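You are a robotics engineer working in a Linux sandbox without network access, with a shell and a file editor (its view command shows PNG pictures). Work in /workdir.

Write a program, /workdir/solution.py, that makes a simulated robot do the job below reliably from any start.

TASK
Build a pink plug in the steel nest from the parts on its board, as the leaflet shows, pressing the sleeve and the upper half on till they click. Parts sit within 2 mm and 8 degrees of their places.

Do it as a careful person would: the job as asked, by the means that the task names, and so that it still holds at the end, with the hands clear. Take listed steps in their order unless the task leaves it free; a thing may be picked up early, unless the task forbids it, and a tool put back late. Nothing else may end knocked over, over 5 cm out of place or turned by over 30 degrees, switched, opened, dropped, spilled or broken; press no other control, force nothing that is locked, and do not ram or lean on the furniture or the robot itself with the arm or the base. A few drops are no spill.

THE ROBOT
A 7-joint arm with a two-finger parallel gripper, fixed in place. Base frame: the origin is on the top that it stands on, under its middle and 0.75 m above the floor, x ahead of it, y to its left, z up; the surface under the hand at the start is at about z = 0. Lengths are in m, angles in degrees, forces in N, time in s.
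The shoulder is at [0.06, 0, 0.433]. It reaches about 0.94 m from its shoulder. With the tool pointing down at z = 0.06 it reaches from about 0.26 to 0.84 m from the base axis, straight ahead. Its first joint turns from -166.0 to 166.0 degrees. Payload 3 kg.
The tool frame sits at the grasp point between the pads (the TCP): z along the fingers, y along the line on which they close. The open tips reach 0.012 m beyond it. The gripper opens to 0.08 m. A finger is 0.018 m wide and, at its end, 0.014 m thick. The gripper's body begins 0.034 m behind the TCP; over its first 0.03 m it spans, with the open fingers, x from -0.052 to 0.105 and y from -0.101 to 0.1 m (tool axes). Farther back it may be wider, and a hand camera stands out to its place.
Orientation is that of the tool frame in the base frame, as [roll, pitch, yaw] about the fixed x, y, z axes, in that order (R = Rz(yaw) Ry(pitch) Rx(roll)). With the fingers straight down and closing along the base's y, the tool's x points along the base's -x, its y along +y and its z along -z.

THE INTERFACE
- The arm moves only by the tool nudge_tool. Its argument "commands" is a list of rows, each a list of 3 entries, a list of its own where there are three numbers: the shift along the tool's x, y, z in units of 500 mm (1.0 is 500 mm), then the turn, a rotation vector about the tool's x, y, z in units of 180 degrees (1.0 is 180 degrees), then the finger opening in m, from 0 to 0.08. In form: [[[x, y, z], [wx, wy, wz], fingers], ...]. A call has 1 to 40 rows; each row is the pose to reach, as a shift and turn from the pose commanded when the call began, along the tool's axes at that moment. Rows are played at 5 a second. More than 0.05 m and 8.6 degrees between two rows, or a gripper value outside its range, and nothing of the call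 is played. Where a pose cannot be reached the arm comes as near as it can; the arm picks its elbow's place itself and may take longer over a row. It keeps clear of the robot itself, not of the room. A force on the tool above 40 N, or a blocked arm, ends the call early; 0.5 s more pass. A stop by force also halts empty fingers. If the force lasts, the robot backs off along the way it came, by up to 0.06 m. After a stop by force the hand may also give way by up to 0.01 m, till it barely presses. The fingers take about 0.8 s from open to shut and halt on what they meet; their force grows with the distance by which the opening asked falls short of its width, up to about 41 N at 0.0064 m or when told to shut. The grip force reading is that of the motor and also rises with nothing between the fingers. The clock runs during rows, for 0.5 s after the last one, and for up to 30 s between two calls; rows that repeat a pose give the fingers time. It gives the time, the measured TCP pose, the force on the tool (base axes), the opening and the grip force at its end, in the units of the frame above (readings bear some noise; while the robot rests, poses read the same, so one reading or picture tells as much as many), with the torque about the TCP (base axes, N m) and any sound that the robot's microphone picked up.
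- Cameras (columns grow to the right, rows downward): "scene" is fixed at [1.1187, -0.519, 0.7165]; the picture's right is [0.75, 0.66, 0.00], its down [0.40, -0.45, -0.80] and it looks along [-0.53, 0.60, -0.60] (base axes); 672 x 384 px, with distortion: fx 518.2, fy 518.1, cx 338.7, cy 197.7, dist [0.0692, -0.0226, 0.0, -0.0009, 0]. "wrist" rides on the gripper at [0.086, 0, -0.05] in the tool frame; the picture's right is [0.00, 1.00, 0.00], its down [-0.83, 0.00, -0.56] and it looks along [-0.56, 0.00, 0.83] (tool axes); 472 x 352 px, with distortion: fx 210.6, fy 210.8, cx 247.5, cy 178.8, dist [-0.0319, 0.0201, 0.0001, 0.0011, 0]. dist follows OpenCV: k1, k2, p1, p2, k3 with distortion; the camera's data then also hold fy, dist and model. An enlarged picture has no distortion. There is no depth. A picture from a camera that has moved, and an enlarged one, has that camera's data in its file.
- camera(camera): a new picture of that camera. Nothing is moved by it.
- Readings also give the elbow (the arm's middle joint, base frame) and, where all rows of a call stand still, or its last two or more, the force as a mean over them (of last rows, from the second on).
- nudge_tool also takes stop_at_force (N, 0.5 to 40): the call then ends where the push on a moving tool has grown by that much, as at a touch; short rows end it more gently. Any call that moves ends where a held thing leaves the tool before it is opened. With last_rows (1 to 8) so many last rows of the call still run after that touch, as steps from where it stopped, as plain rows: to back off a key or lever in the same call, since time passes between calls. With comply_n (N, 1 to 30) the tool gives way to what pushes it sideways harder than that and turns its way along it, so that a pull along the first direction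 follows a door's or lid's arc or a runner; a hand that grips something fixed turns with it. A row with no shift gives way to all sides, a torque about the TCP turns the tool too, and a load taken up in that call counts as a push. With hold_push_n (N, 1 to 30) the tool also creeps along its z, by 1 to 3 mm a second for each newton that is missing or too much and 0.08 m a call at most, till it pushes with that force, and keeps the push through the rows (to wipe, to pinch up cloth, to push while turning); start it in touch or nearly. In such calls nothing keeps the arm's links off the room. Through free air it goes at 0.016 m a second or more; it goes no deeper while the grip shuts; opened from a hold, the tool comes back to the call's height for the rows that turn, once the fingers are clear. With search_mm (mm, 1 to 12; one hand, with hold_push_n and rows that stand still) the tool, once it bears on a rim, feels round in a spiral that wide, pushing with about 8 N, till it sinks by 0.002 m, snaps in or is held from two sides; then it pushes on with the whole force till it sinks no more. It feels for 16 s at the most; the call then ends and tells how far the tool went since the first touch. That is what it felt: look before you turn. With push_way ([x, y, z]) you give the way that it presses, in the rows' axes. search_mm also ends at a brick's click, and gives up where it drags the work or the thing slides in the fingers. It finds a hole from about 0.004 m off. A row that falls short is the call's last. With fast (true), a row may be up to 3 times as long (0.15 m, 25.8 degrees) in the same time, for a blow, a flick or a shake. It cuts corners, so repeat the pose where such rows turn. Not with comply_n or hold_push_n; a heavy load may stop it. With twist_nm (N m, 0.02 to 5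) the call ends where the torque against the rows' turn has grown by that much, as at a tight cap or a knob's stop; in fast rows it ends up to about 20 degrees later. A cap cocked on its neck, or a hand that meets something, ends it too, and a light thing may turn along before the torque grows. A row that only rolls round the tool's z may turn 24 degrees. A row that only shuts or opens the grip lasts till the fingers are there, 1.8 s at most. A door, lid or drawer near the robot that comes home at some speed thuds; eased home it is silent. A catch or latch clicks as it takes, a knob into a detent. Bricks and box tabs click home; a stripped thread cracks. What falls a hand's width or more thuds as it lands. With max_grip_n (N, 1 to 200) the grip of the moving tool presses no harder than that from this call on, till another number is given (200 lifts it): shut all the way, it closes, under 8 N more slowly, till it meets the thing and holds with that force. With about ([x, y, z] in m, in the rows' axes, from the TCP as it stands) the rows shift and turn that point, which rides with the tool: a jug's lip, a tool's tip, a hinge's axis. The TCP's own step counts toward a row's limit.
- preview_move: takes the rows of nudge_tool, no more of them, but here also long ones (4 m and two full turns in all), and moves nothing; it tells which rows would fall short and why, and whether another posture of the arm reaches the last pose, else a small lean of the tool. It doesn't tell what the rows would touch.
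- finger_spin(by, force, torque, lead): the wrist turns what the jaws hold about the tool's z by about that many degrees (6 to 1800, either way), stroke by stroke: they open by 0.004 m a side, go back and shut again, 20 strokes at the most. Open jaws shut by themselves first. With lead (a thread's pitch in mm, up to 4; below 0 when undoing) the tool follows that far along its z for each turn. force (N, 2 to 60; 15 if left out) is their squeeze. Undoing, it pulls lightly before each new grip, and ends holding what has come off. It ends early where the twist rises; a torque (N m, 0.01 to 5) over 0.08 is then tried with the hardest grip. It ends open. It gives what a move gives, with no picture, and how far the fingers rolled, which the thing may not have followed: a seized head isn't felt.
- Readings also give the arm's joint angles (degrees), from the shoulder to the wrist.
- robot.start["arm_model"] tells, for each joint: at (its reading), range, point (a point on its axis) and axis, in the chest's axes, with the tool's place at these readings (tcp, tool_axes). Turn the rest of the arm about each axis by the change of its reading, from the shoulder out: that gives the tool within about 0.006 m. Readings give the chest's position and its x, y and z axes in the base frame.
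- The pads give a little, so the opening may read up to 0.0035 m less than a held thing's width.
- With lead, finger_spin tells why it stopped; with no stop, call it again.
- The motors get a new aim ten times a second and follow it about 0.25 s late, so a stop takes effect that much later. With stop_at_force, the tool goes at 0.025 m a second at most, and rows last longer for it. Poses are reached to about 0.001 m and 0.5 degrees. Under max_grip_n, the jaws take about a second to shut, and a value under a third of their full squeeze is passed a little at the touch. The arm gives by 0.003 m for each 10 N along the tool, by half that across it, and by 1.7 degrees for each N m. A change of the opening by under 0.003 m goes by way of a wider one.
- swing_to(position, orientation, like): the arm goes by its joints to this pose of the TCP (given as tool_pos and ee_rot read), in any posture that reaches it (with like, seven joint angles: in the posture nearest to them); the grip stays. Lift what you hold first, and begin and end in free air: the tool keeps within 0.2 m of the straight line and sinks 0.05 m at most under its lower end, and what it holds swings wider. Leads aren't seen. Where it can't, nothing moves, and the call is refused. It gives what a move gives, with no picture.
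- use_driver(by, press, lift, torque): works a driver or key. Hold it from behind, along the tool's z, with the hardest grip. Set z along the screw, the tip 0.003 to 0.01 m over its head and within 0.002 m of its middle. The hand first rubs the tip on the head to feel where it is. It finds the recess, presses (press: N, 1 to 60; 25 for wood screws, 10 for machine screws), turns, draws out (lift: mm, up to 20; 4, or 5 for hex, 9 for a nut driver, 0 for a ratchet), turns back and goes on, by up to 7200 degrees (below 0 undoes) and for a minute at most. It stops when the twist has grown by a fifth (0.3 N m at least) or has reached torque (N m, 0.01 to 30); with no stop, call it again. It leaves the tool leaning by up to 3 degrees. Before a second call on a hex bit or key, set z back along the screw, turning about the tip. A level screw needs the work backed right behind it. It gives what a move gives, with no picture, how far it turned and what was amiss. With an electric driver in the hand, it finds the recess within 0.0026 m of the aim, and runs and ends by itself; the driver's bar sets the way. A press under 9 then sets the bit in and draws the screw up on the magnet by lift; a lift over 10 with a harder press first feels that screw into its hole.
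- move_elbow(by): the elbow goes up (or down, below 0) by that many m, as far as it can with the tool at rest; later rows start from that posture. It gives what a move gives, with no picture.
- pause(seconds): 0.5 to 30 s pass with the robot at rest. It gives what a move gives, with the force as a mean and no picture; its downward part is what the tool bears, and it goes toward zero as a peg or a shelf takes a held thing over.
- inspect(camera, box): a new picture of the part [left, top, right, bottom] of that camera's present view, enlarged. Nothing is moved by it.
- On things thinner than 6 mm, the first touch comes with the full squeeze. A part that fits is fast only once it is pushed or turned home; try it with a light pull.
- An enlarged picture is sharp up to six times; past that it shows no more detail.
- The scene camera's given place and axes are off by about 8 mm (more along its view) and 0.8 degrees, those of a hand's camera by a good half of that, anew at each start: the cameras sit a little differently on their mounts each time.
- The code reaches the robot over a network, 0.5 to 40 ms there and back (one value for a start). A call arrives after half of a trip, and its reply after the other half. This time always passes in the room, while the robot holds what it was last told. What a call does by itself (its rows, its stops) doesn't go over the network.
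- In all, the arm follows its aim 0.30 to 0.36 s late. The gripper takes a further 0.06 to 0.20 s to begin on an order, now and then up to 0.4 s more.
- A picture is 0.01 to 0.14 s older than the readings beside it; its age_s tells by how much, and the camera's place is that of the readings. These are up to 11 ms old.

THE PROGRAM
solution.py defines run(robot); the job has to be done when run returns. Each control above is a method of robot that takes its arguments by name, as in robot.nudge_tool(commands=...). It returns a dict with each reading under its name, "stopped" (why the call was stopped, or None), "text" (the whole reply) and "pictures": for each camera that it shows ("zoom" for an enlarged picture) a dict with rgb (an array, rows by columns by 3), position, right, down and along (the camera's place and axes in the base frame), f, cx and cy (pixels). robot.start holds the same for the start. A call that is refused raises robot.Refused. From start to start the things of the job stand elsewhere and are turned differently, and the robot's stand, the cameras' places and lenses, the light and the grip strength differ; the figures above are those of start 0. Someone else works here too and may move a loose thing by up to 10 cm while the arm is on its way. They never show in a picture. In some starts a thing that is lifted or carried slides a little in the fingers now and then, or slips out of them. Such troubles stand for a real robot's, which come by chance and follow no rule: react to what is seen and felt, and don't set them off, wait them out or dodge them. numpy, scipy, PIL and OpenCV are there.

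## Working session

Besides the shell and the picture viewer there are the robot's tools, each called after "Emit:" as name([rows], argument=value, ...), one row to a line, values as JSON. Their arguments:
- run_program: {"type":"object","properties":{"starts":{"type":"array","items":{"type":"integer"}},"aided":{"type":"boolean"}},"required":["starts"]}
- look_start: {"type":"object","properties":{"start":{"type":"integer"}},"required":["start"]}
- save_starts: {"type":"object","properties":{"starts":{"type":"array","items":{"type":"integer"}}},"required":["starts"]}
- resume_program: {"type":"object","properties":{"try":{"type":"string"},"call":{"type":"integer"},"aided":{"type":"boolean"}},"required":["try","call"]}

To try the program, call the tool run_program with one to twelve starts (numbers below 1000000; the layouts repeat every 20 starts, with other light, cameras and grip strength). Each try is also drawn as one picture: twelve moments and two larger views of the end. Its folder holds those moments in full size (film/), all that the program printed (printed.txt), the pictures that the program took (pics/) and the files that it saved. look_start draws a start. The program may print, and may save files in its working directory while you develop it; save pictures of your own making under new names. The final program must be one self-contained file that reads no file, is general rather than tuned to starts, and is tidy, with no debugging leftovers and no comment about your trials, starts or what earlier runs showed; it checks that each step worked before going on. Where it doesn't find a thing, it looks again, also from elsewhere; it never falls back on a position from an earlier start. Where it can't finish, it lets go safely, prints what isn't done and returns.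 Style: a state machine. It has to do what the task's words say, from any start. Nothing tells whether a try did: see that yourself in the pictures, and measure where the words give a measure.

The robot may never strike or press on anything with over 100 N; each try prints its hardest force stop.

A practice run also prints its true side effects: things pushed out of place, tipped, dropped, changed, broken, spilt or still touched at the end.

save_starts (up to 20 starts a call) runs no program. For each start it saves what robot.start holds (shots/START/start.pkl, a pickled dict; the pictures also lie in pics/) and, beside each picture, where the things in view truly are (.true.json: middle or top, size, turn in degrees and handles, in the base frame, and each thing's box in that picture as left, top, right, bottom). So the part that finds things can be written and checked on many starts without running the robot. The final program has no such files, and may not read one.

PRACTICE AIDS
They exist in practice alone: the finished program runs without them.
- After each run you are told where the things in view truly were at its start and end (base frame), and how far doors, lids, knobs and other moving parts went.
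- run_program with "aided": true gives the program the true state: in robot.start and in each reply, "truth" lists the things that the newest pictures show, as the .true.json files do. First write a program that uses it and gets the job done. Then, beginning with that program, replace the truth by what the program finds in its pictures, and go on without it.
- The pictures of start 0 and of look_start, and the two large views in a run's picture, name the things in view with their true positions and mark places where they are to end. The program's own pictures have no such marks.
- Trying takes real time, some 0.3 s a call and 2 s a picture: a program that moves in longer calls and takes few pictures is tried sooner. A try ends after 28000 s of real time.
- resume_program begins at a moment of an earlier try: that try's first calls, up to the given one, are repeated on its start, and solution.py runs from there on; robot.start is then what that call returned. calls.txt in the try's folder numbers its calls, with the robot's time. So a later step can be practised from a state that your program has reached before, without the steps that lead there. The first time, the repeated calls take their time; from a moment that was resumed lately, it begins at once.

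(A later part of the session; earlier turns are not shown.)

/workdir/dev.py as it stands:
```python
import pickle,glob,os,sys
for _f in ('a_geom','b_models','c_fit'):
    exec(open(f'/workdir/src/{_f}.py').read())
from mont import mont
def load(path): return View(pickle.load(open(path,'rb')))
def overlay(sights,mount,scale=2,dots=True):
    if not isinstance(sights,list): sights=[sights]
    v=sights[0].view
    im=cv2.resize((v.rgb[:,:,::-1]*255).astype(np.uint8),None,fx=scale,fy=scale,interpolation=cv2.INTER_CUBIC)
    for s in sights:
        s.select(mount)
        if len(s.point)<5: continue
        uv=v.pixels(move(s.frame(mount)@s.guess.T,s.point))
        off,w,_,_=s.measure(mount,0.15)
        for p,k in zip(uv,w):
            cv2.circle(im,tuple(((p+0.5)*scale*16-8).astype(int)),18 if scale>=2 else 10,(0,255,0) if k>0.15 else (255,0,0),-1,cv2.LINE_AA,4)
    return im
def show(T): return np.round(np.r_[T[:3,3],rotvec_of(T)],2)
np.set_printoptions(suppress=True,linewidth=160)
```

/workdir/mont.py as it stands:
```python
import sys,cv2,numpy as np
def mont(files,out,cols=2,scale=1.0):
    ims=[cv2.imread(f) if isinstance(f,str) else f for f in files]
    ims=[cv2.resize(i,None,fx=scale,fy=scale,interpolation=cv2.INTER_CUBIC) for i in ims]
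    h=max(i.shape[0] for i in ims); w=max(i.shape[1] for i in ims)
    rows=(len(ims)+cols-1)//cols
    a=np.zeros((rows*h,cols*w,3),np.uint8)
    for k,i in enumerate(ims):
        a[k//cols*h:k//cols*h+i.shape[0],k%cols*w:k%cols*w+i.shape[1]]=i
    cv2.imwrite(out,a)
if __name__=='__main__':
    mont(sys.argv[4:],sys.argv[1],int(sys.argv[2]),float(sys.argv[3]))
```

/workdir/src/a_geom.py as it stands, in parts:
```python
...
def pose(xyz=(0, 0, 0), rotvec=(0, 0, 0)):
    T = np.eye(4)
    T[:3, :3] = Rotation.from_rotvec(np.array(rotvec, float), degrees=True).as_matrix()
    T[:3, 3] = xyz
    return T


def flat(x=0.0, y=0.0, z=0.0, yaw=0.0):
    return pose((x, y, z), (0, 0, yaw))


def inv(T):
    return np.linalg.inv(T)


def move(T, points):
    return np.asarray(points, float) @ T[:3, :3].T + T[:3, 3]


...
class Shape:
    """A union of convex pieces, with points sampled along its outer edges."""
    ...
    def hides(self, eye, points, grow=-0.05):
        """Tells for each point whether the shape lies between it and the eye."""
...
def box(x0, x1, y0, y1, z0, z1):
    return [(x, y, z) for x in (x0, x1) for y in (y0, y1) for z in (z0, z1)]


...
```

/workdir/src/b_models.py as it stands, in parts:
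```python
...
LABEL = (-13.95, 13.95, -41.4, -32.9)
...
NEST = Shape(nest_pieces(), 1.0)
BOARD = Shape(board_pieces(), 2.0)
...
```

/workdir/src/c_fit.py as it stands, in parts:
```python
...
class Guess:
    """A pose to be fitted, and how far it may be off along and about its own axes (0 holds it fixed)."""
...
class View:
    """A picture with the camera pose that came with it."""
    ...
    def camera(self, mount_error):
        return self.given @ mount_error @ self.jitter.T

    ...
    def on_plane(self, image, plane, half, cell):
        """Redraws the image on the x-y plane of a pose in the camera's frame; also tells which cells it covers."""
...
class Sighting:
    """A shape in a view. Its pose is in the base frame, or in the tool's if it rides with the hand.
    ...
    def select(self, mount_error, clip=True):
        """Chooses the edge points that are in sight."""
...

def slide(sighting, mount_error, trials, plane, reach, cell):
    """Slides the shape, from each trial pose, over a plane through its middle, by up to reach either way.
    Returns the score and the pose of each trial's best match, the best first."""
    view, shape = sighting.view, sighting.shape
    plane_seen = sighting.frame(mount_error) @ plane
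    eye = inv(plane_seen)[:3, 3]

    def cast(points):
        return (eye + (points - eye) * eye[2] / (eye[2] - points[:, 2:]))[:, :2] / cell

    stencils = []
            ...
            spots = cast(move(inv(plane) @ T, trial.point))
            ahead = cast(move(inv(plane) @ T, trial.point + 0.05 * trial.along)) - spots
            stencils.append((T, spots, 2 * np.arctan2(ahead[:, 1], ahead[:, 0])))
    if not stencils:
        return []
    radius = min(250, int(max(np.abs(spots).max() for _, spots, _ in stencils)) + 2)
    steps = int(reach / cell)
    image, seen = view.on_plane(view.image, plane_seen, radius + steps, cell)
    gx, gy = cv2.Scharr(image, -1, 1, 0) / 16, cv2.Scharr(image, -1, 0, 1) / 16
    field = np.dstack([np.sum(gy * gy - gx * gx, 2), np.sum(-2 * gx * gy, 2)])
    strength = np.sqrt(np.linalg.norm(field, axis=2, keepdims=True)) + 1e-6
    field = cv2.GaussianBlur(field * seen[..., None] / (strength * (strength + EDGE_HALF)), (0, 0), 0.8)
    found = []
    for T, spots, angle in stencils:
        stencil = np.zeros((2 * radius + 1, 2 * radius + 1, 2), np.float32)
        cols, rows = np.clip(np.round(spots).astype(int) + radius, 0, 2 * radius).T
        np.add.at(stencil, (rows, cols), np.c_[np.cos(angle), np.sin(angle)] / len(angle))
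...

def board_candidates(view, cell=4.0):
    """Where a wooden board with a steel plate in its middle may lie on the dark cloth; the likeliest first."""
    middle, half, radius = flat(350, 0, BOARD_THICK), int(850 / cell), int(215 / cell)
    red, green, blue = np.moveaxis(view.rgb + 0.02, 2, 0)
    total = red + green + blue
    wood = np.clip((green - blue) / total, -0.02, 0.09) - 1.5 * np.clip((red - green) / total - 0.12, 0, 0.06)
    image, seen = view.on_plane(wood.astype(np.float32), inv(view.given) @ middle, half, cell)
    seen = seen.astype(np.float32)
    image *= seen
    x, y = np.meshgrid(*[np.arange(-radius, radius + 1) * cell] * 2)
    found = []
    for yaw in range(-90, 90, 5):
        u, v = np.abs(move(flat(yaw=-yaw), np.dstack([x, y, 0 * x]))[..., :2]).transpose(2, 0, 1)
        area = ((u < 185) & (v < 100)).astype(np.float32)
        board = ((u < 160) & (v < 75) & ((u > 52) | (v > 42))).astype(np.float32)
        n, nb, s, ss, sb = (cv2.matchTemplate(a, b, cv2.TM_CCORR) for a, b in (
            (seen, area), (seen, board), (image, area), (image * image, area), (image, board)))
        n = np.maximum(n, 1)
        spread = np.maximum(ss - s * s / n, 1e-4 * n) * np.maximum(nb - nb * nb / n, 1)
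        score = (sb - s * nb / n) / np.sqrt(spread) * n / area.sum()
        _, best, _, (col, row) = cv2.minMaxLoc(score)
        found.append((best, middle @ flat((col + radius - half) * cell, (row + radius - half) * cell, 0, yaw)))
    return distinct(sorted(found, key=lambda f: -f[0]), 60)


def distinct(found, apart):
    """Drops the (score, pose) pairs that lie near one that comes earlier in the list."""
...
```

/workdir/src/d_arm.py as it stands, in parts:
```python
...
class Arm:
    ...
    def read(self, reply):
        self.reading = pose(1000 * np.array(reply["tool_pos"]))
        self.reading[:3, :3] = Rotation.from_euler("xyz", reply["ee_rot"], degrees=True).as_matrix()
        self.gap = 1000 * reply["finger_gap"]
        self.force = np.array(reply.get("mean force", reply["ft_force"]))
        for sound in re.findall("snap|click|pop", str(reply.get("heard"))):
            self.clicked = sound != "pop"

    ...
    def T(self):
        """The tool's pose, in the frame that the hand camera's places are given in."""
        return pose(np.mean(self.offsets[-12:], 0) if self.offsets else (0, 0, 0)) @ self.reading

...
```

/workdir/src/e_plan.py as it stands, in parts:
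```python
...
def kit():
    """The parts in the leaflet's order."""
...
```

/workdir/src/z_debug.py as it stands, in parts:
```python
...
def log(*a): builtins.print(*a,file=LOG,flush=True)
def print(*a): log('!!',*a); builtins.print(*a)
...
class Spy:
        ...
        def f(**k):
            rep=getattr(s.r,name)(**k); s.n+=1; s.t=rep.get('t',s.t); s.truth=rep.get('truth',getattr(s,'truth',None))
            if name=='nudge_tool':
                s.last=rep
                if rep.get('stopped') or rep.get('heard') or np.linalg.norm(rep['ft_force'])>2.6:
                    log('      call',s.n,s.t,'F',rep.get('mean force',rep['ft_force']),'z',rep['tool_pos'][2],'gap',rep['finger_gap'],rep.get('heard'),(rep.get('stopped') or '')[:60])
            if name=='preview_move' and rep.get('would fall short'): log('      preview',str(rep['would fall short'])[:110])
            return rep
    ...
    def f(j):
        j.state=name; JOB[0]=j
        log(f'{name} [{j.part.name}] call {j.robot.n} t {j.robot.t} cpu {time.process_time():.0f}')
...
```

```bash
cd /workdir && for d in runs/019_start*; do echo $d; grep -E "DROP|TROUBLE" $d/log.txt; done; cat start0/pics/000_scene.json | head -30
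```

```text
runs/019_start1
DROP first pin 1 4 [ 95. -28.  15.] 0.0 0 [0.006, 0.029, 0.01]
DROP second pin 0 6 [139. -33.  15.] 0.0 0 [0.006, 0.029, 0.01]
DROP sleeve 3 5 [74. 10.  5.] -1.0 2 [0.01, 0.023, 0.01]
DROP upper half 1 5 [-113.   38.   14.] 0.0 0 [0.028, 0.043, 0.008]
runs/019_start13
TROUBLE it does not go in
DROP first pin 2 7 [ 80. -22.   7.] -138.0 178 [0.006, 0.029, 0.01]
DROP second pin 3 9 [ 75. -24.   6.] 27.0 52 [0.006, 0.029, 0.01]
DROP sleeve 0 9 [115.  36.  17.] 1.0 5 [0.01, 0.023, 0.01]
DROP upper half 1 3 [-117.   38.   16.] 0.0 0 [0.028, 0.043, 0.008]
runs/019_start14
DROP first pin 0 4 [ 95. -35.  15.] 0.0 0 [0.006, 0.029, 0.01]
DROP second pin 2 6 [117. -22.   4.] 0.0 7 [0.006, 0.029, 0.01]
DROP sleeve 4 5 [66. -6.  5.] 165.0 175 [0.01, 0.023, 0.01]
DROP upper half 3 5 [-78.  17.   4.] 0.0 0 [0.028, 0.043, 0.008]
runs/019_start15
DROP first pin 1 4 [ 96. -27.  15.] 0.0 0 [0.006, 0.029, 0.01]
DROP second pin 4 6 [71.  8.  5.] -171.0 178 [0.006, 0.029, 0.01]
DROP sleeve 0 5 [117.  34.  15.] 0.0 44 [0.01, 0.023, 0.01]
DROP upper half 4 5 [-40.  10.  18.] 0.0 0 [0.028, 0.043, 0.008]
runs/019_start4
DROP first pin 2 4 [ 67. -12.   4.] 0.0 7 [0.006, 0.029, 0.01]
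DROP second pin 1 6 [130. -41.   4.] -7.0 7 [0.006, 0.029, 0.01]
DROP sleeve 2 5 [80. 29.  5.] 0.0 2 [0.01, 0.023, 0.01]
DROP upper half 3 5 [-72.  25.   8.] 6.0 15 [0.028, 0.043, 0.008]
runs/019_start5
DROP lower half 1 4 [-102.  -20.   12.] 0.0 39 [0.028, 0.043, 0.008]
DROP first pin 1 7 [ 97. -31.  15.] 0.0 0 [0.006, 0.029, 0.01]
DROP second pin 8 9 [-73.   3.   4.] 0.0 7 [0.006, 0.029, 0.01]
DROP sleeve 3 8 [97. 11.  5.] -1.0 90 [0.01, 0.023, 0.01]
DROP upper half 1 2 [-107.   27.   14.] 0.0 0 [0.028, 0.043, 0.008]
runs/019_start6
DROP first pin 3 4 [69. -9.  2.] 81.0 90 [0.006, 0.029, 0.01]
DROP second pin 2 6 [88. 50.  2.] 88.0 90 [0.006, 0.029, 0.01]
DROP sleeve 1 5 [82. 15.  5.] -106.0 179 [0.01, 0.023, 0.01]
DROP upper half 4 5 [-46.  17.  18.] 0.0 0 [0.028, 0.043, 0.008]
runs/019_start7
DROP lower half 0 4 [-116.  -27.   14.] 0.0 0 [0.028, 0.043, 0.008]
DROP first pin 1 7 [ 93. -38.  15.] 0.0 0 [0.006, 0.029, 0.01]
DROP second pin 9 9 [-113.  -37.   20.] -23.0 151 [0.006, 0.029, 0.01]
DROP sleeve 7 9 [-47. -36.  19.] 0.0 0 [0.01, 0.023, 0.01]
DROP upper half 1 3 [-111.   32.   14.] 0.0 0 [0.028, 0.043, 0.008]
runs/019_start8
DROP first pin 0 4 [ 96. -34.  15.] 0.0 0 [0.006, 0.029, 0.01]
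DROP second pin 1 6 [138. -34.  15.] 0.0 0 [0.006, 0.029, 0.01]
DROP sleeve 1 5 [115.  30.  15.] 1.0 41 [0.01, 0.023, 0.01]
DROP upper half 0 5 [-115.   39.   14.] 0.0 0 [0.028, 0.043, 0.008]
runs/019_start9
DROP lower half 3 4 [-71. -18.   8.] -3.0 19 [0.028, 0.043, 0.008]
DROP first pin 0 6 [ 94. -37.  15.] 0.0 0 [0.006, 0.029, 0.01]
DROP second pin 1 8 [140. -36.  15.] 0.0 0 [0.006, 0.029, 0.01]
DROP sleeve 6 7 [-50. -28.  19.] 17.0 75 [0.01, 0.023, 0.01]
DROP upper half 1 3 [-116.   36.   14.] 0.0 0 [0.028, 0.043, 0.008]
{"position": [1.1187, -0.519, 0.7165], "right": [0.7471, 0.6647, 0.0], "down": [0.4013, -0.4511, -0.7972], "along": [-0.5299, 0.5956, -0.6037], "f": 518.2, "cx": 338.7, "cy": 197.7, "fy": 518.1, "dist": [0.0692, -0.0226, 0.0, -0.0009, 0], "model": "radial", "age_s": 0.042}
```

```bash
cd /workdir && cat > t10.py <<'E'
import pickle,glob,numpy as np,cv2
from mont import mont
ims=[]
for d in sorted(glob.glob('runs/019_start*')):
    for r in pickle.load(open(d+'/drops.pkl','rb')):
        im=r['views'][0][2]['rgb'][:,:,::-1].copy()
        im=cv2.resize(im,(236,176),interpolation=cv2.INTER_AREA)
        cv2.putText(im,f"{len(ims)} s{d.split('start')[1]} k{r['k']} t{r['truth']['tilt']}",(3,14),0,0.45,(0,0,255),1)
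        ims.append(im)
print(len(ims), r['views'][0][2]['rgb'].shape, r['views'][0][1]['rgb'].shape)
mont(ims,'v.png',7,1.0)
E
python3 t10.py
```

```text
43 (351, 472, 3) (351, 472, 3)
```

View /workdir/v.png

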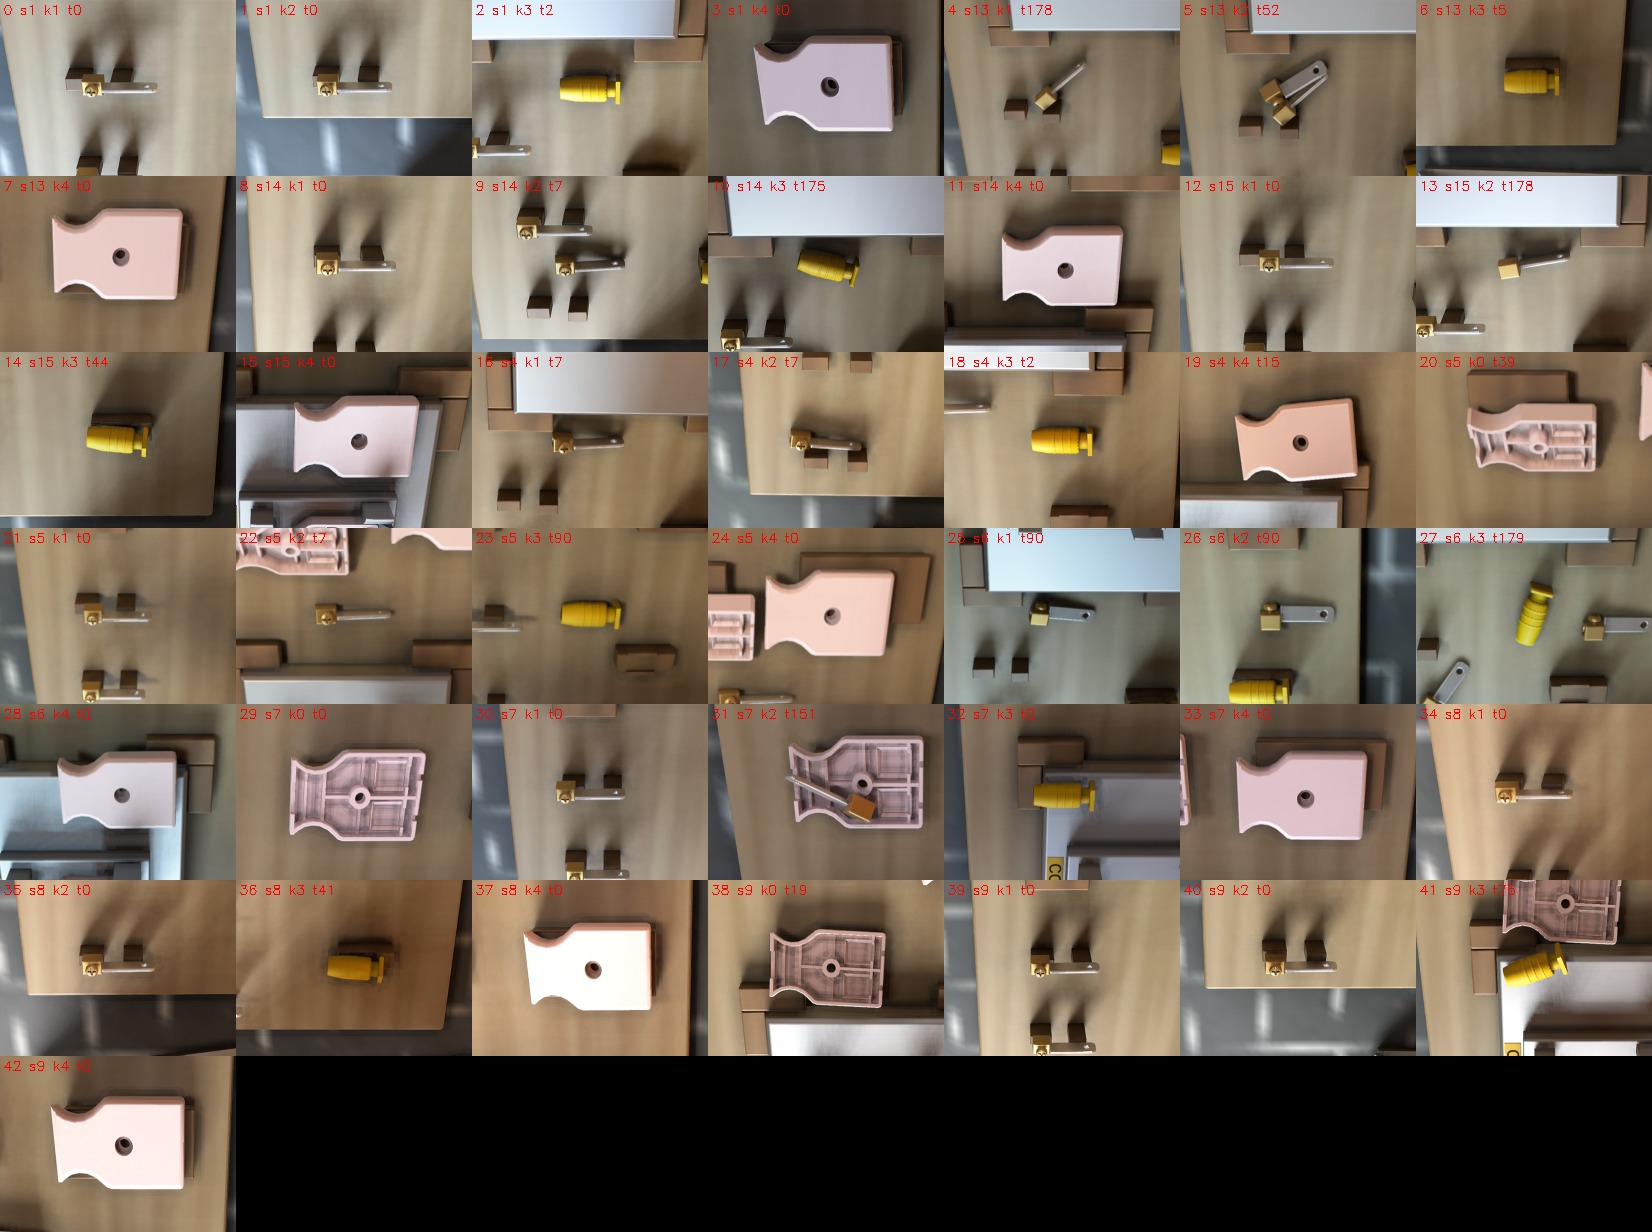

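```bash
cd /workdir && head -60 runs/019_start13/log.txt; ls runs/019_start13 | head -40
```

```text
survey [lower half] call 0 t 0 cpu 1
calibrate [lower half] call 6 t 4.7 cpu 1
      preview row 2 (row 2: joint 7 at its end (1 is at the shoulder); short by 0.008 m and 97.0 degrees; another posture of
    mount [-2.19  6.58 -8.02  1.07  0.07  0.06] nest [460.47  18.96   7.05   0.38  -0.07   0.14]
approach [lower half] call 13 t 11.2 cpu 1
    grasp 0.7 axis 0 direct True open 37.3 [-115.    -22.4    23.76    0.     -0.     90.  ]
    see 1 low [-114.93  -26.27   11.24   -0.05   -0.01   -0.01] 0.74
grasp [lower half] call 16 t 17.8 cpu 2
    grasp 0.7 axis 0 direct True open 37.3 [-114.93  -22.26   24.99   -0.04    0.03   89.99]
    see 2 low [-115.3   -26.5    12.07   -0.35   -0.     -0.02] 0.85
    settle 1 [-0.09  0.09 -0.17]
carry [lower half] call 26 t 31.4 cpu 2
    held 3 [ 0.03 -0.16  0.63 -0.88 -0.03 -0.03] 0.89 bite 2.82 gap 27.3 vs seat 
    see 4 nest [-0.18  0.01  1.04 -0.07  0.09 -0.05] 0.79
align [lower half] call 30 t 34.0 cpu 2
    held 5 [-0.01 -0.2   0.14 -0.06  0.08  0.03] 0.83 bite 2.98 gap 27.3 vs seat [-0.06  0.2  17.48 -0.39  0.07  0.  ]
    see 6 nest [-0.08 -0.01  1.24 -0.07  0.09 -0.18] 0.77
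insert [lower half] call 32 t 35.4 cpu 3
      call 33 42.4 F [-0.3, 0.3, 0.5] z 0.0449 gap 0.0273 None stopped in row 30: the force on the tool changed by as much 
TROUBLE it does not go in
approach [first pin] call 36 t 46.4 cpu 3
    grasp 0.2 axis 1 direct True open 39.0 [ 96.   -34.7   26.77  -0.    -0.     0.  ]
    see 7 pin [ 96.33 -34.59  10.07   0.01   0.02   0.39] 0.8
grasp [first pin] call 39 t 50.7 cpu 3
    grasp 0.2 axis 1 direct True open 39.0 [ 96.33 -34.4   26.84   0.01   0.02   0.39]
    see 8 pin [ 96.77 -34.62  10.42   0.02   0.06   0.49] 0.8
    settle 1 [-0.18  0.1  -0.07]
DROP first pin 2 7 [ 80. -22.   7.] -138.0 178 [0.006, 0.029, 0.01]
approach [second pin] call 59 t 77.6 cpu 3
    grasp 0.2 axis 1 direct True open 39.0 [138.   -34.7   26.77  -0.    -0.     0.  ]
    see 9 pin [138.5  -34.84  10.14   0.     0.03   0.35] 0.8
grasp [second pin] call 62 t 81.3 cpu 3
    grasp 0.2 axis 1 direct True open 39.0 [138.51 -34.64  26.91   0.     0.03   0.35]
    see 10 pin [138.73 -34.73  10.55   0.01   0.08   0.34] 0.87
    settle 1 [-0.34 -0.03  0.26]
DROP second pin 3 9 [ 75. -24.   6.] 27.0 52 [0.006, 0.029, 0.01]
approach [sleeve] call 82 t 108.9 cpu 3
    grasp 0.3 axis 1 direct True open 33.0 [115.   34.2  28.8  -0.   -0.    0. ]
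    see 11 slv [115.54  34.94  14.89  -0.     0.     0.37] 0.8
grasp [sleeve] call 85 t 113.0 cpu 4
    grasp 0.3 axis 1 direct True open 33.0 [115.55  34.94  28.94  -0.     0.     0.37]
    see 12 slv [115.18  34.97  15.52  -0.     0.01   0.29] 0.9
    settle 2 [0.38 0.25 0.19]
DROP sleeve 0 9 [115.  36.  17.] 1.0 5 [0.01, 0.023, 0.01]
approach [upper half] call 106 t 142.4 cpu 4
    grasp 0.6 axis 0 direct True open 37.3 [-115.     42.4    23.76    0.     -0.     90.  ]
    see 13 up [-114.77   37.61   19.4    -0.15 -179.99    0.04] 0.77
grasp [upper half] call 109 t 147.7 cpu 4
    grasp 0.6 axis 0 direct True open 37.3 [-114.76   41.61   25.24   -0.01    0.02   89.91]
    see 14 up [-114.98   37.83   19.93   -0.1  -179.96    0.25] 0.75
    settle 1 [ 0.02 -0.19 -0.21]
DROP upper half 1 3 [-117.   38.   16.] 0.0 0 [0.028, 0.043, 0.008]
calls.txt
drops.pkl
film
film.png
log.txt
o001_low.jpg
o002_low.jpg
o003_held.jpg
o004_nest.jpg
o005_held.jpg
o006_nest.jpg
o007_pin.jpg
o008_pin.jpg
o009_pin.jpg
o010_pin.jpg
o011_slv.jpg
o012_slv.jpg
o013_up.jpg
o014_up.jpg
pics
printed.txt
solution.py
```

```bash
cd /workdir && cat > t11.py <<'E'
from dev import *
import time
exec(open('src/d_arm.py').read()); exec(open('src/e_plan.py').read())
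def mk(p):
    g=p['given']
    return View(dict(rgb=p['rgb'],f=p['focal'][0],fy=p['focal'][1],cx=p['centre'][0],cy=p['centre'][1],right=g[:3,0],down=g[:3,1],along=g[:3,2],position=g[:3,3]/1000))
recs=[]
for d in sorted(glob.glob('runs/019_start*')):
    recs+=pickle.load(open(d+'/drops.pkl','rb'))
parts=kit()
def lying(part,spot,yaws):
    return [pose(spot)@flat(yaw=y)@r@pose(-part.shape.middle) for r in part.rests for y in yaws]
if __name__=='__main__':
  cell=float(sys.argv[1]); step=int(sys.argv[2])
  for n,r in enumerate(recs):
    part=parts[r['k']]; c=1000*np.array(r['truth']['centre']); line=f"{n} k{r['k']} t{r['truth']['tilt']:3d} "
    for spot,tile,zoom in r['views']:
        v=mk(tile); t0=time.time()
        spot=spot.copy(); spot[2]=r['nest'][2,3]+9
        found=slide(Sighting(v,part.shape,None),r['M'],lying(part,spot,range(0,360,step)),pose(spot),42,cell)
        eye=v.camera(r['M'])[:3,3]
        cc=eye+(c-eye)*(eye[2]-spot[2])/(eye[2]-c[2])
        d=distinct([(s,pose(move(T,part.shape.middle))) for s,T in found],8)
        hit=[i for i,(s,T) in enumerate(d) if np.linalg.norm(T[:2,3]-cc[:2])<9]
        rest=[s for i,(s,T) in enumerate(d) if i not in hit]
        line+=f" | rank {hit[:1]} {d[hit[0]][0] if hit else 0:.2f} others {np.round(rest[:2],2)} {time.time()-t0:.1f}s"
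    print(line)
E
python3 t11.py 0.7 10
```

```text
0 k1 t  0  | rank [5] 0.30 others [0.38 0.33] 0.4s | rank [1] 0.32 others [0.36 0.27] 0.4s
1 k2 t  0  | rank [4] 0.28 others [0.34 0.31] 0.3s | rank [2] 0.27 others [0.41 0.31] 0.3s
2 k3 t  2  | rank [0] 0.38 others [0.31 0.27] 0.1s | rank [0] 0.42 others [0.32 0.31] 0.1s
3 k4 t  0  | rank [0] 0.43 others [0.27 0.27] 0.4s | rank [0] 0.56 others [0.28 0.22] 0.5s
4 k1 t178  | rank [2] 0.36 others [0.48 0.37] 0.4s | rank [1] 0.34 others [0.44 0.33] 0.4s
5 k2 t 52  | rank [1] 0.37 others [0.44 0.27] 0.4s | rank [3] 0.33 others [0.42 0.41] 0.4s
6 k3 t  5  | rank [0] 0.39 others [0.29 0.27] 0.1s | rank [0] 0.43 others [0.29 0.28] 0.1s
7 k4 t  0  | rank [0] 0.47 others [0.24 0.22] 0.5s | rank [0] 0.52 others [0.24 0.19] 0.5s
8 k1 t  0  | rank [6] 0.30 others [0.37 0.37] 0.4s | rank [] 0.00 others [0.47 0.45] 0.4s
9 k2 t  7  | rank [3] 0.35 others [0.4  0.36] 0.4s | rank [1] 0.36 others [0.38 0.29] 0.4s
10 k3 t175  | rank [0] 0.40 others [0.32 0.29] 0.1s | rank [0] 0.41 others [0.31 0.31] 0.1s
11 k4 t  0  | rank [0] 0.46 others [0.21 0.21] 0.5s | rank [0] 0.55 others [0.23 0.23] 0.5s
12 k1 t  0  | rank [8] 0.26 others [0.4  0.39] 0.4s | rank [12] 0.17 others [0.51 0.47] 0.4s
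13 k2 t178  | rank [3] 0.33 others [0.51 0.48] 0.5s | rank [10] 0.21 others [0.5  0.48] 0.5s
14 k3 t 44  | rank [0] 0.38 others [0.27 0.25] 0.1s | rank [0] 0.34 others [0.29 0.23] 0.1s
15 k4 t  0  | rank [0] 0.37 others [0.27 0.22] 0.5s | rank [0] 0.51 others [0.29 0.25] 0.6s
16 k1 t  7  | rank [2] 0.32 others [0.49 0.32] 0.5s | rank [0] 0.41 others [0.37 0.27] 0.5s
17 k2 t  7  | rank [1] 0.31 others [0.38 0.3 ] 0.5s | rank [2] 0.33 others [0.44 0.43] 0.4s
18 k3 t  2  | rank [0] 0.34 others [0.31 0.29] 0.1s | rank [0] 0.47 others [0.33 0.3 ] 0.1s
19 k4 t 15  | rank [0] 0.45 others [0.26 0.22] 0.7s | rank [0] 0.45 others [0.26 0.26] 0.7s
20 k0 t 39  | rank [3] 0.17 others [0.4  0.18] 0.8s | rank [0] 0.35 others [0.2  0.14] 0.6s
21 k1 t  0  | rank [1] 0.28 others [0.42 0.25] 0.4s | rank [2] 0.40 others [0.47 0.46] 0.5s
22 k2 t  7  | rank [4] 0.29 others [0.46 0.33] 0.5s | rank [1] 0.40 others [0.44 0.39] 0.5s
23 k3 t 90  | rank [0] 0.34 others [0.23 0.21] 0.1s | rank [0] 0.45 others [0.27 0.27] 0.1s
24 k4 t  0  | rank [0] 0.44 others [0.18 0.18] 0.5s | rank [0] 0.56 others [0.24 0.19] 0.6s
25 k1 t 90  | rank [3] 0.42 others [0.49 0.49] 0.5s | rank [6] 0.30 others [0.47 0.45] 0.4s
26 k2 t 90  | rank [4] 0.34 others [0.51 0.42] 0.4s | rank [1] 0.31 others [0.46 0.3 ] 0.4s
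27 k3 t179  | rank [0] 0.42 others [0.27 0.24] 0.1s | rank [0] 0.39 others [0.31 0.31] 0.1s
28 k4 t  0  | rank [0] 0.37 others [0.29 0.26] 0.5s | rank [0] 0.51 others [0.26 0.24] 0.5s
29 k0 t  0  | rank [0] 0.38 others [0.19 0.17] 0.6s | rank [0] 0.46 others [0.23 0.21] 0.6s
30 k1 t  0  | rank [2] 0.29 others [0.47 0.47] 0.3s | rank [0] 0.45 others [0.39 0.29] 0.4s
31 k2 t151  | rank [4] 0.30 others [0.42 0.37] 0.4s | rank [3] 0.29 others [0.37 0.36] 0.4s
32 k3 t  0  | rank [0] 0.40 others [0.32 0.26] 0.1s | rank [0] 0.45 others [0.3  0.29] 0.1s
33 k4 t  0  | rank [0] 0.46 others [0.27 0.25] 0.5s | rank [0] 0.52 others [0.23 0.18] 0.5s
34 k1 t  0  | rank [5] 0.27 others [0.33 0.33] 0.4s | rank [0] 0.39 others [0.36 0.3 ] 0.4s
35 k2 t  0  | rank [2] 0.31 others [0.33 0.33] 0.4s | rank [0] 0.38 others [0.29 0.27] 0.4s
36 k3 t 41  | rank [0] 0.39 others [0.27 0.24] 0.1s | rank [0] 0.33 others [0.17 0.15] 0.1s
37 k4 t  0  | rank [0] 0.46 others [0.27 0.24] 0.5s | rank [0] 0.53 others [0.28 0.21] 0.5s
38 k0 t 19  | rank [0] 0.39 others [0.29 0.21] 0.6s | rank [0] 0.42 others [0.26 0.21] 0.6s
39 k1 t  0  | rank [3] 0.32 others [0.48 0.47] 0.3s | rank [0] 0.39 others [0.39 0.33] 0.4s
40 k2 t  0  | rank [3] 0.31 others [0.39 0.31] 0.4s | rank [15] 0.16 others [0.42 0.41] 0.3s
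41 k3 t 75  | rank [0] 0.42 others [0.38 0.34] 0.1s | rank [0] 0.36 others [0.3  0.28] 0.1s
42 k4 t  0  | rank [0] 0.47 others [0.25 0.25] 0.4s | rank [0] 0.53 others [0.24 0.21] 0.5s
```

```bash
cd /workdir && python3 - <<'E'
s=open('src/c_fit.py').read()
s=s.replace('''def slide(sighting, mount_error, trials, plane, reach, cell):
    """Slides the shape, from each trial pose, over a plane through its middle, by up to reach either way.
    Returns the score and the pose of each trial's best match, the best first."""''','''def slide(sighting, mount_error, trials, plane, reach, cell, known=()):
    """Slides the shape, from each trial pose, over a plane through its middle, by up to reach either way;
    the edges of known things do not count. Returns each trial's best score and pose, the best first."""''')
s=s.replace('''    gx, gy = cv2.Scharr(image''','''    seen = seen.astype(np.uint8)
    for other, T in known:
        edges = Sighting(view, other, Guess(T))
        edges.select(mount_error)
        for spot in np.round(cast(move(inv(plane) @ T, edges.point))).astype(int) + radius + steps:
            cv2.circle(seen, spot.tolist(), round(1.5 / cell), 0, -1)
    gx, gy = cv2.Scharr(image''')
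open('src/c_fit.py','w').write(s)
s=open('t11.py').read()
s=s.replace("pose(spot),42,cell)","pose(spot),42,cell,known(r))")
s=s.replace("if __name__","def known(r): return [(BOARD,r['nest']),(NEST,r['nest'])]+[(p.shape,T) for k,(p,T) in enumerate(zip(parts,r['parts'])) if k!=r['k']]\nif __name__")
open('t11.py','w').write(s)
E
python3 t11.py 0.7 10 | grep -E "k[12] |k0"
```

```text
0 k1 t  0  | rank [10] 0.17 others [0.3  0.29] 0.4s | rank [0] 0.23 others [0.19 0.18] 0.4s
1 k2 t  0  | rank [8] 0.15 others [0.31 0.3 ] 0.4s | rank [8] 0.15 others [0.27 0.21] 0.4s
4 k1 t178  | rank [1] 0.35 others [0.37 0.26] 0.4s | rank [1] 0.31 others [0.34 0.25] 0.4s
5 k2 t 52  | rank [0] 0.30 others [0.25 0.23] 0.4s | rank [1] 0.29 others [0.4  0.24] 0.4s
8 k1 t  0  | rank [9] 0.17 others [0.32 0.3 ] 0.5s | rank [] 0.00 others [0.29 0.26] 0.5s
9 k2 t  7  | rank [0] 0.35 others [0.31 0.3 ] 0.5s | rank [0] 0.37 others [0.23 0.21] 0.4s
12 k1 t  0  | rank [9] 0.17 others [0.3  0.26] 0.4s | rank [0] 0.30 others [0.29 0.29] 0.4s
13 k2 t178  | rank [1] 0.33 others [0.35 0.3 ] 0.4s | rank [0] 0.38 others [0.3 0.3] 0.4s
16 k1 t  7  | rank [0] 0.31 others [0.26 0.26] 0.4s | rank [0] 0.41 others [0.27 0.18] 0.4s
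17 k2 t  7  | rank [1] 0.30 others [0.31 0.29] 0.4s | rank [16] 0.08 others [0.44 0.43] 0.4s
20 k0 t 39  | rank [0] 0.22 others [0.18 0.15] 0.6s | rank [0] 0.34 others [0.15 0.15] 0.6s
21 k1 t  0  | rank [0] 0.21 others [0.19 0.18] 0.4s | rank [2] 0.28 others [0.32 0.3 ] 0.4s
22 k2 t  7  | rank [0] 0.29 others [0.28 0.27] 0.4s | rank [0] 0.43 others [0.29 0.23] 0.4s
25 k1 t 90  | rank [0] 0.37 others [0.33 0.29] 0.5s | rank [0] 0.30 others [0.24 0.24] 0.5s
26 k2 t 90  | rank [1] 0.34 others [0.38 0.32] 0.5s | rank [1] 0.31 others [0.33 0.25] 0.5s
29 k0 t  0  | rank [0] 0.34 others [0.18 0.17] 0.6s | rank [0] 0.41 others [0.26 0.23] 0.7s
30 k1 t  0  | rank [4] 0.19 others [0.26 0.25] 0.4s | rank [0] 0.20 others [0.19 0.18] 0.4s
31 k2 t151  | rank [15] 0.12 others [0.28 0.28] 0.4s | rank [9] 0.12 others [0.19 0.18] 0.4s
34 k1 t  0  | rank [4] 0.19 others [0.34 0.26] 0.5s | rank [3] 0.18 others [0.28 0.26] 0.5s
35 k2 t  0  | rank [6] 0.20 others [0.34 0.32] 0.4s | rank [8] 0.14 others [0.27 0.26] 0.5s
38 k0 t 19  | rank [0] 0.35 others [0.21 0.16] 0.7s | rank [0] 0.39 others [0.23 0.21] 0.9s
39 k1 t  0  | rank [10] 0.14 others [0.31 0.31] 0.5s | rank [10] 0.15 others [0.27 0.22] 0.4s
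40 k2 t  0  | rank [3] 0.26 others [0.36 0.35] 0.4s | rank [] 0.00 others [0.42 0.41] 0.5s
```

```bash
cd /workdir && cat > t12.py <<'E'
from t11 import *
ims=[]
for n in (0,4,8,13,17,22,26,31,35,40):
    r=recs[n]
    for spot,tile,zoom in r['views'][n%2:][:1]:
        rgb=tile['rgb'].astype(np.float32)/255+0.03
        L=np.log(rgb); y=(L[...,0]+L[...,1])/2-L[...,2]
        g=L[...,1]-L[...,2]
        ims+=[tile['rgb'][:,:,::-1], cv2.applyColorMap(np.clip(cv2.GaussianBlur(g,(0,0),1.5)*255/1.0,0,255).astype(np.uint8),cv2.COLORMAP_JET)]
mont(ims,'v.png',4,0.9)
E
python3 t12.py
```

```text
(no output)
```

View /workdir/v.png

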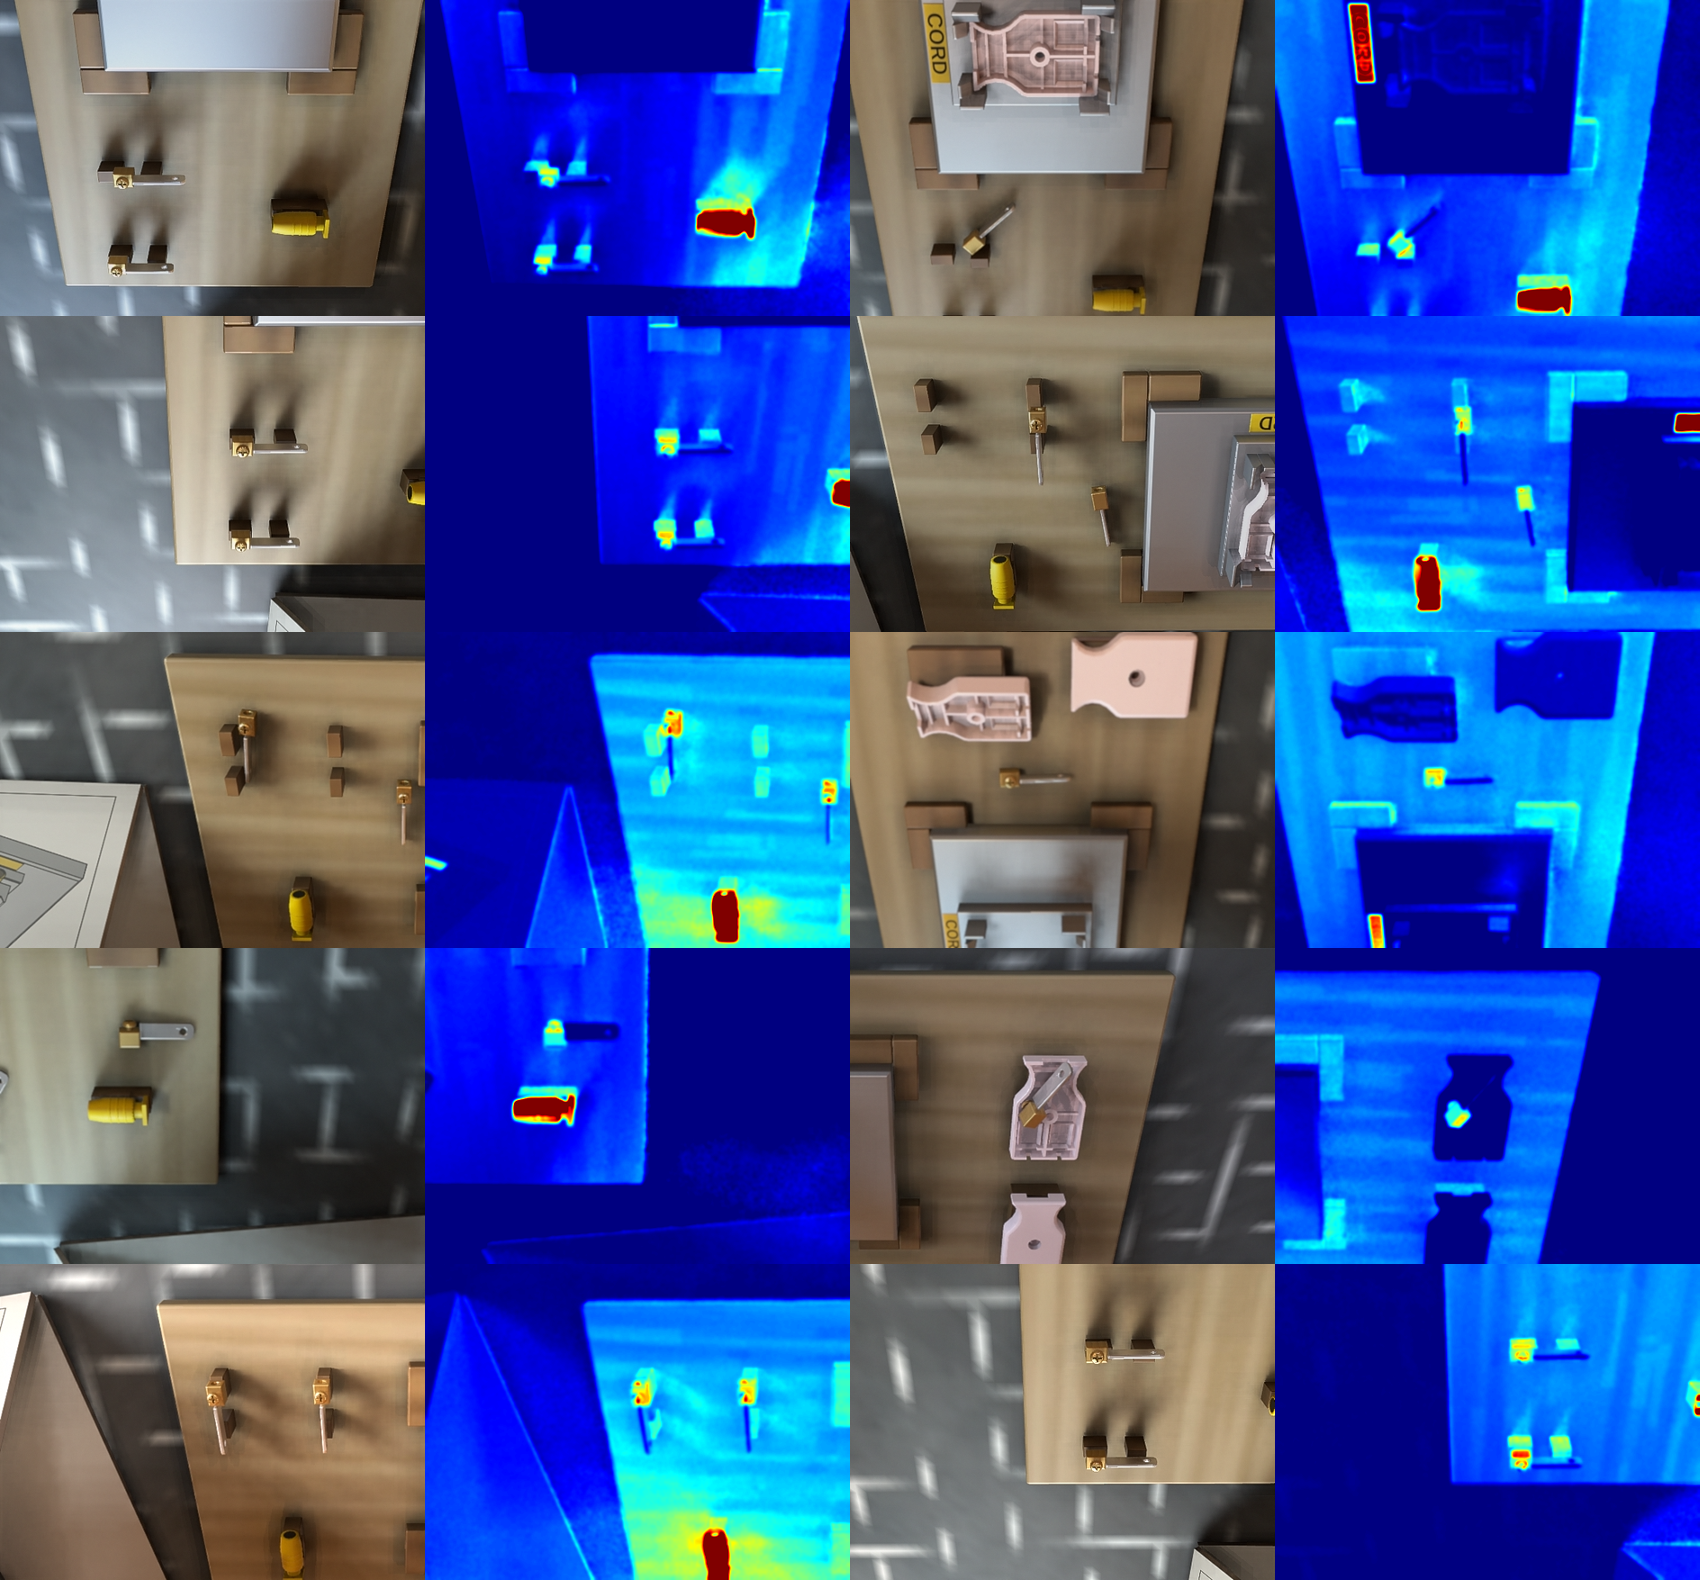

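```bash
cd /workdir && python3 - <<'E'
s=open('src/c_fit.py').read()
s=s.replace('''def slide(sighting, mount_error, trials, plane, reach, cell, known=()):
    """Slides the shape, from each trial pose, over a plane through its middle, by up to reach either way;
    the edges of known things do not count. Returns each trial's best score and pose, the best first."""''','''def slide(sighting, mount_error, trials, plane, reach, cell):
    """Slides the shape, from each trial pose, over a plane through its middle, by up to reach either way.
    Returns the score and the pose of each trial's best match, the best first."""''')
a=s.index("    seen = seen.astype(np.uint8)\n"); b=s.index("    gx, gy = cv2.Scharr(image")
s=s[:a]+s[b:]
s=s.replace('''def board_candidates(''','''def yellow_spots(view, mount_error, plane, reach):
    """Where on the plane small things lie that are yellower than what is round them; the yellowest first."""
    _, green, blue = np.moveaxis(view.rgb, 2, 0)
    tint, seen = view.on_plane((green - blue) / (green + blue + 0.3), inv(view.camera(mount_error)) @ plane, reach, 1.0)
    tint = cv2.GaussianBlur(cv2.morphologyEx(tint, cv2.MORPH_TOPHAT, np.ones((15, 15))), (0, 0), 1.5)
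    peaks = np.argwhere((tint == cv2.dilate(tint, np.ones((9, 9)))) & (tint > 0.03) & seen)
    return sorted(((tint[row, col], plane @ flat(col - reach, row - reach)) for row, col in peaks), key=lambda f: -f[0])


def board_candidates(''')
open('src/c_fit.py','w').write(s)
E
cat > t13.py <<'E'
from t11 import *
LAB=Shape([box(*LABEL,13.77,13.9)])
for n,r in enumerate(recs):
    if r['k'] in (0,4): continue
    part=parts[r['k']]; c=1000*np.array(r['truth']['centre']); line=f"{n} k{r['k']} t{r['truth']['tilt']:3d} "
    for spot,tile,zoom in r['views']:
        v=mk(tile); spot=spot.copy(); spot[2]=r['nest'][2,3]+9
        d=yellow_spots(v,r['M'],pose(spot),60)
        eye=v.camera(r['M'])[:3,3]
        kn=[(p.shape,T) for k,(p,T) in enumerate(zip(parts,r['parts'])) if k!=r['k'] and k in(1,2,3)]+[(LAB,r['nest'])]
        def hid(T): 
            p=eye+(T[:3,3]-eye)*1.2
            return any(s.hides(move(inv(P),eye),move(inv(P),[p]),grow=2)[0] for s,P in kn)
        d=[(s,T) for s,T in d if not hid(T)]
        cc=eye+(c-eye)*(eye[2]-spot[2])/(eye[2]-c[2])
        hit=[i for i,(s,T) in enumerate(d) if np.linalg.norm(T[:2,3]-cc[:2])<13]
        rest=[s for i,(s,T) in enumerate(d) if i not in hit[:1]]
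        line+=f" | rank {hit[:1]} {d[hit[0]][0] if hit else 0:.2f} others {np.round(rest[:3],2)} n={len(rest)}"
    print(line)
E
python3 t13.py
```

```text
0 k1 t  0  | rank [0] 0.16 others [0.08 0.06 0.05] n=12 | rank [0] 0.12 others [0.08 0.08 0.08] n=13
1 k2 t  0  | rank [0] 0.16 others [0.06 0.04 0.04] n=4 | rank [0] 0.13 others [0.05 0.05 0.05] n=7
2 k3 t  2  | rank [0] 0.43 others [0.09 0.09 0.06] n=12 | rank [0] 0.44 others [0.12 0.11 0.07] n=15
4 k1 t178  | rank [0] 0.13 others [0.06 0.05 0.04] n=7 | rank [0] 0.14 others [0.05 0.05 0.04] n=4
5 k2 t 52  | rank [0] 0.13 others [0.1  0.07 0.07] n=7 | rank [] 0.00 others [0.11 0.06 0.05] n=7
6 k3 t  5  | rank [0] 0.41 others [0.05] n=1 | rank [0] 0.47 others [0.06 0.03 0.03] n=3
8 k1 t  0  | rank [0] 0.14 others [0.06 0.06 0.03] n=3 | rank [0] 0.10 others [0.05 0.05 0.04] n=4
9 k2 t  7  | rank [0] 0.15 others [0.07 0.07 0.04] n=5 | rank [0] 0.12 others [0.06 0.05 0.04] n=6
10 k3 t175  | rank [0] 0.34 others [0.06 0.05 0.05] n=8 | rank [0] 0.39 others [0.06 0.05 0.04] n=4
12 k1 t  0  | rank [0] 0.14 others [0.06 0.04 0.04] n=4 | rank [0] 0.11 others [0.05 0.04 0.04] n=3
13 k2 t178  | rank [0] 0.13 others [0.05 0.05 0.04] n=6 | rank [0] 0.11 others [0.1  0.08 0.05] n=9
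14 k3 t 44  | rank [0] 0.43 others [0.05 0.03 0.03] n=3 | rank [0] 0.45 others [0.04 0.04] n=2
16 k1 t  7  | rank [0] 0.13 others [0.06 0.05 0.05] n=12 | rank [0] 0.11 others [0.08 0.08 0.06] n=9
17 k2 t  7  | rank [0] 0.15 others [0.04 0.04 0.03] n=4 | rank [0] 0.11 others [0.04 0.04 0.04] n=6
18 k3 t  2  | rank [0] 0.49 others [0.05 0.05 0.04] n=5 | rank [0] 0.54 others [0.06 0.05 0.05] n=6
21 k1 t  0  | rank [0] 0.16 others [0.07 0.06 0.06] n=7 | rank [] 0.00 others [0.11 0.05 0.05] n=8
22 k2 t  7  | rank [0] 0.11 others [0.1  0.1  0.09] n=14 | rank [1] 0.09 others [0.09 0.06 0.05] n=11
23 k3 t 90  | rank [0] 0.49 others [0.12 0.06 0.06] n=11 | rank [0] 0.50 others [0.04 0.04 0.03] n=4
25 k1 t 90  | rank [0] 0.14 others [0.09 0.08 0.04] n=5 | rank [0] 0.11 others [0.1  0.1  0.07] n=12
26 k2 t 90  | rank [0] 0.12 others [0.06 0.03 0.03] n=3 | rank [0] 0.12 others [0.06 0.04 0.03] n=3
27 k3 t179  | rank [0] 0.46 others [0.13 0.12 0.09] n=11 | rank [0] 0.46 others [0.12 0.12 0.11] n=12
30 k1 t  0  | rank [0] 0.15 others [0.06 0.05 0.04] n=4 | rank [0] 0.11 others [0.06 0.05 0.05] n=5
31 k2 t151  | rank [0] 0.26 others [0.05 0.05 0.04] n=7 | rank [2] 0.05 others [0.21 0.05 0.05] n=5
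32 k3 t  0  | rank [0] 0.51 others [0.51 0.06 0.06] n=6 | rank [0] 0.55 others [0.06 0.06 0.05] n=10
34 k1 t  0  | rank [0] 0.14 others [0.07 0.04 0.03] n=5 | rank [0] 0.12 others [0.07 0.07 0.04] n=3
35 k2 t  0  | rank [0] 0.15 others [0.08 0.03 0.03] n=5 | rank [0] 0.12 others [0.06 0.03 0.03] n=3
36 k3 t 41  | rank [0] 0.38 others [0.06 0.05 0.04] n=4 | rank [0] 0.45 others [0.06 0.06 0.06] n=4
39 k1 t  0  | rank [0] 0.15 others [0.03 0.03 0.03] n=4 | rank [1] 0.10 others [0.11 0.06 0.06] n=6
40 k2 t  0  | rank [0] 0.14 others [0.05 0.05 0.04] n=3 | rank [0] 0.11 others [0.08 0.08] n=2
41 k3 t 75  | rank [0] 0.46 others [0.45 0.06 0.06] n=17 | rank [0] 0.58 others [0.04 0.04 0.04] n=4
```

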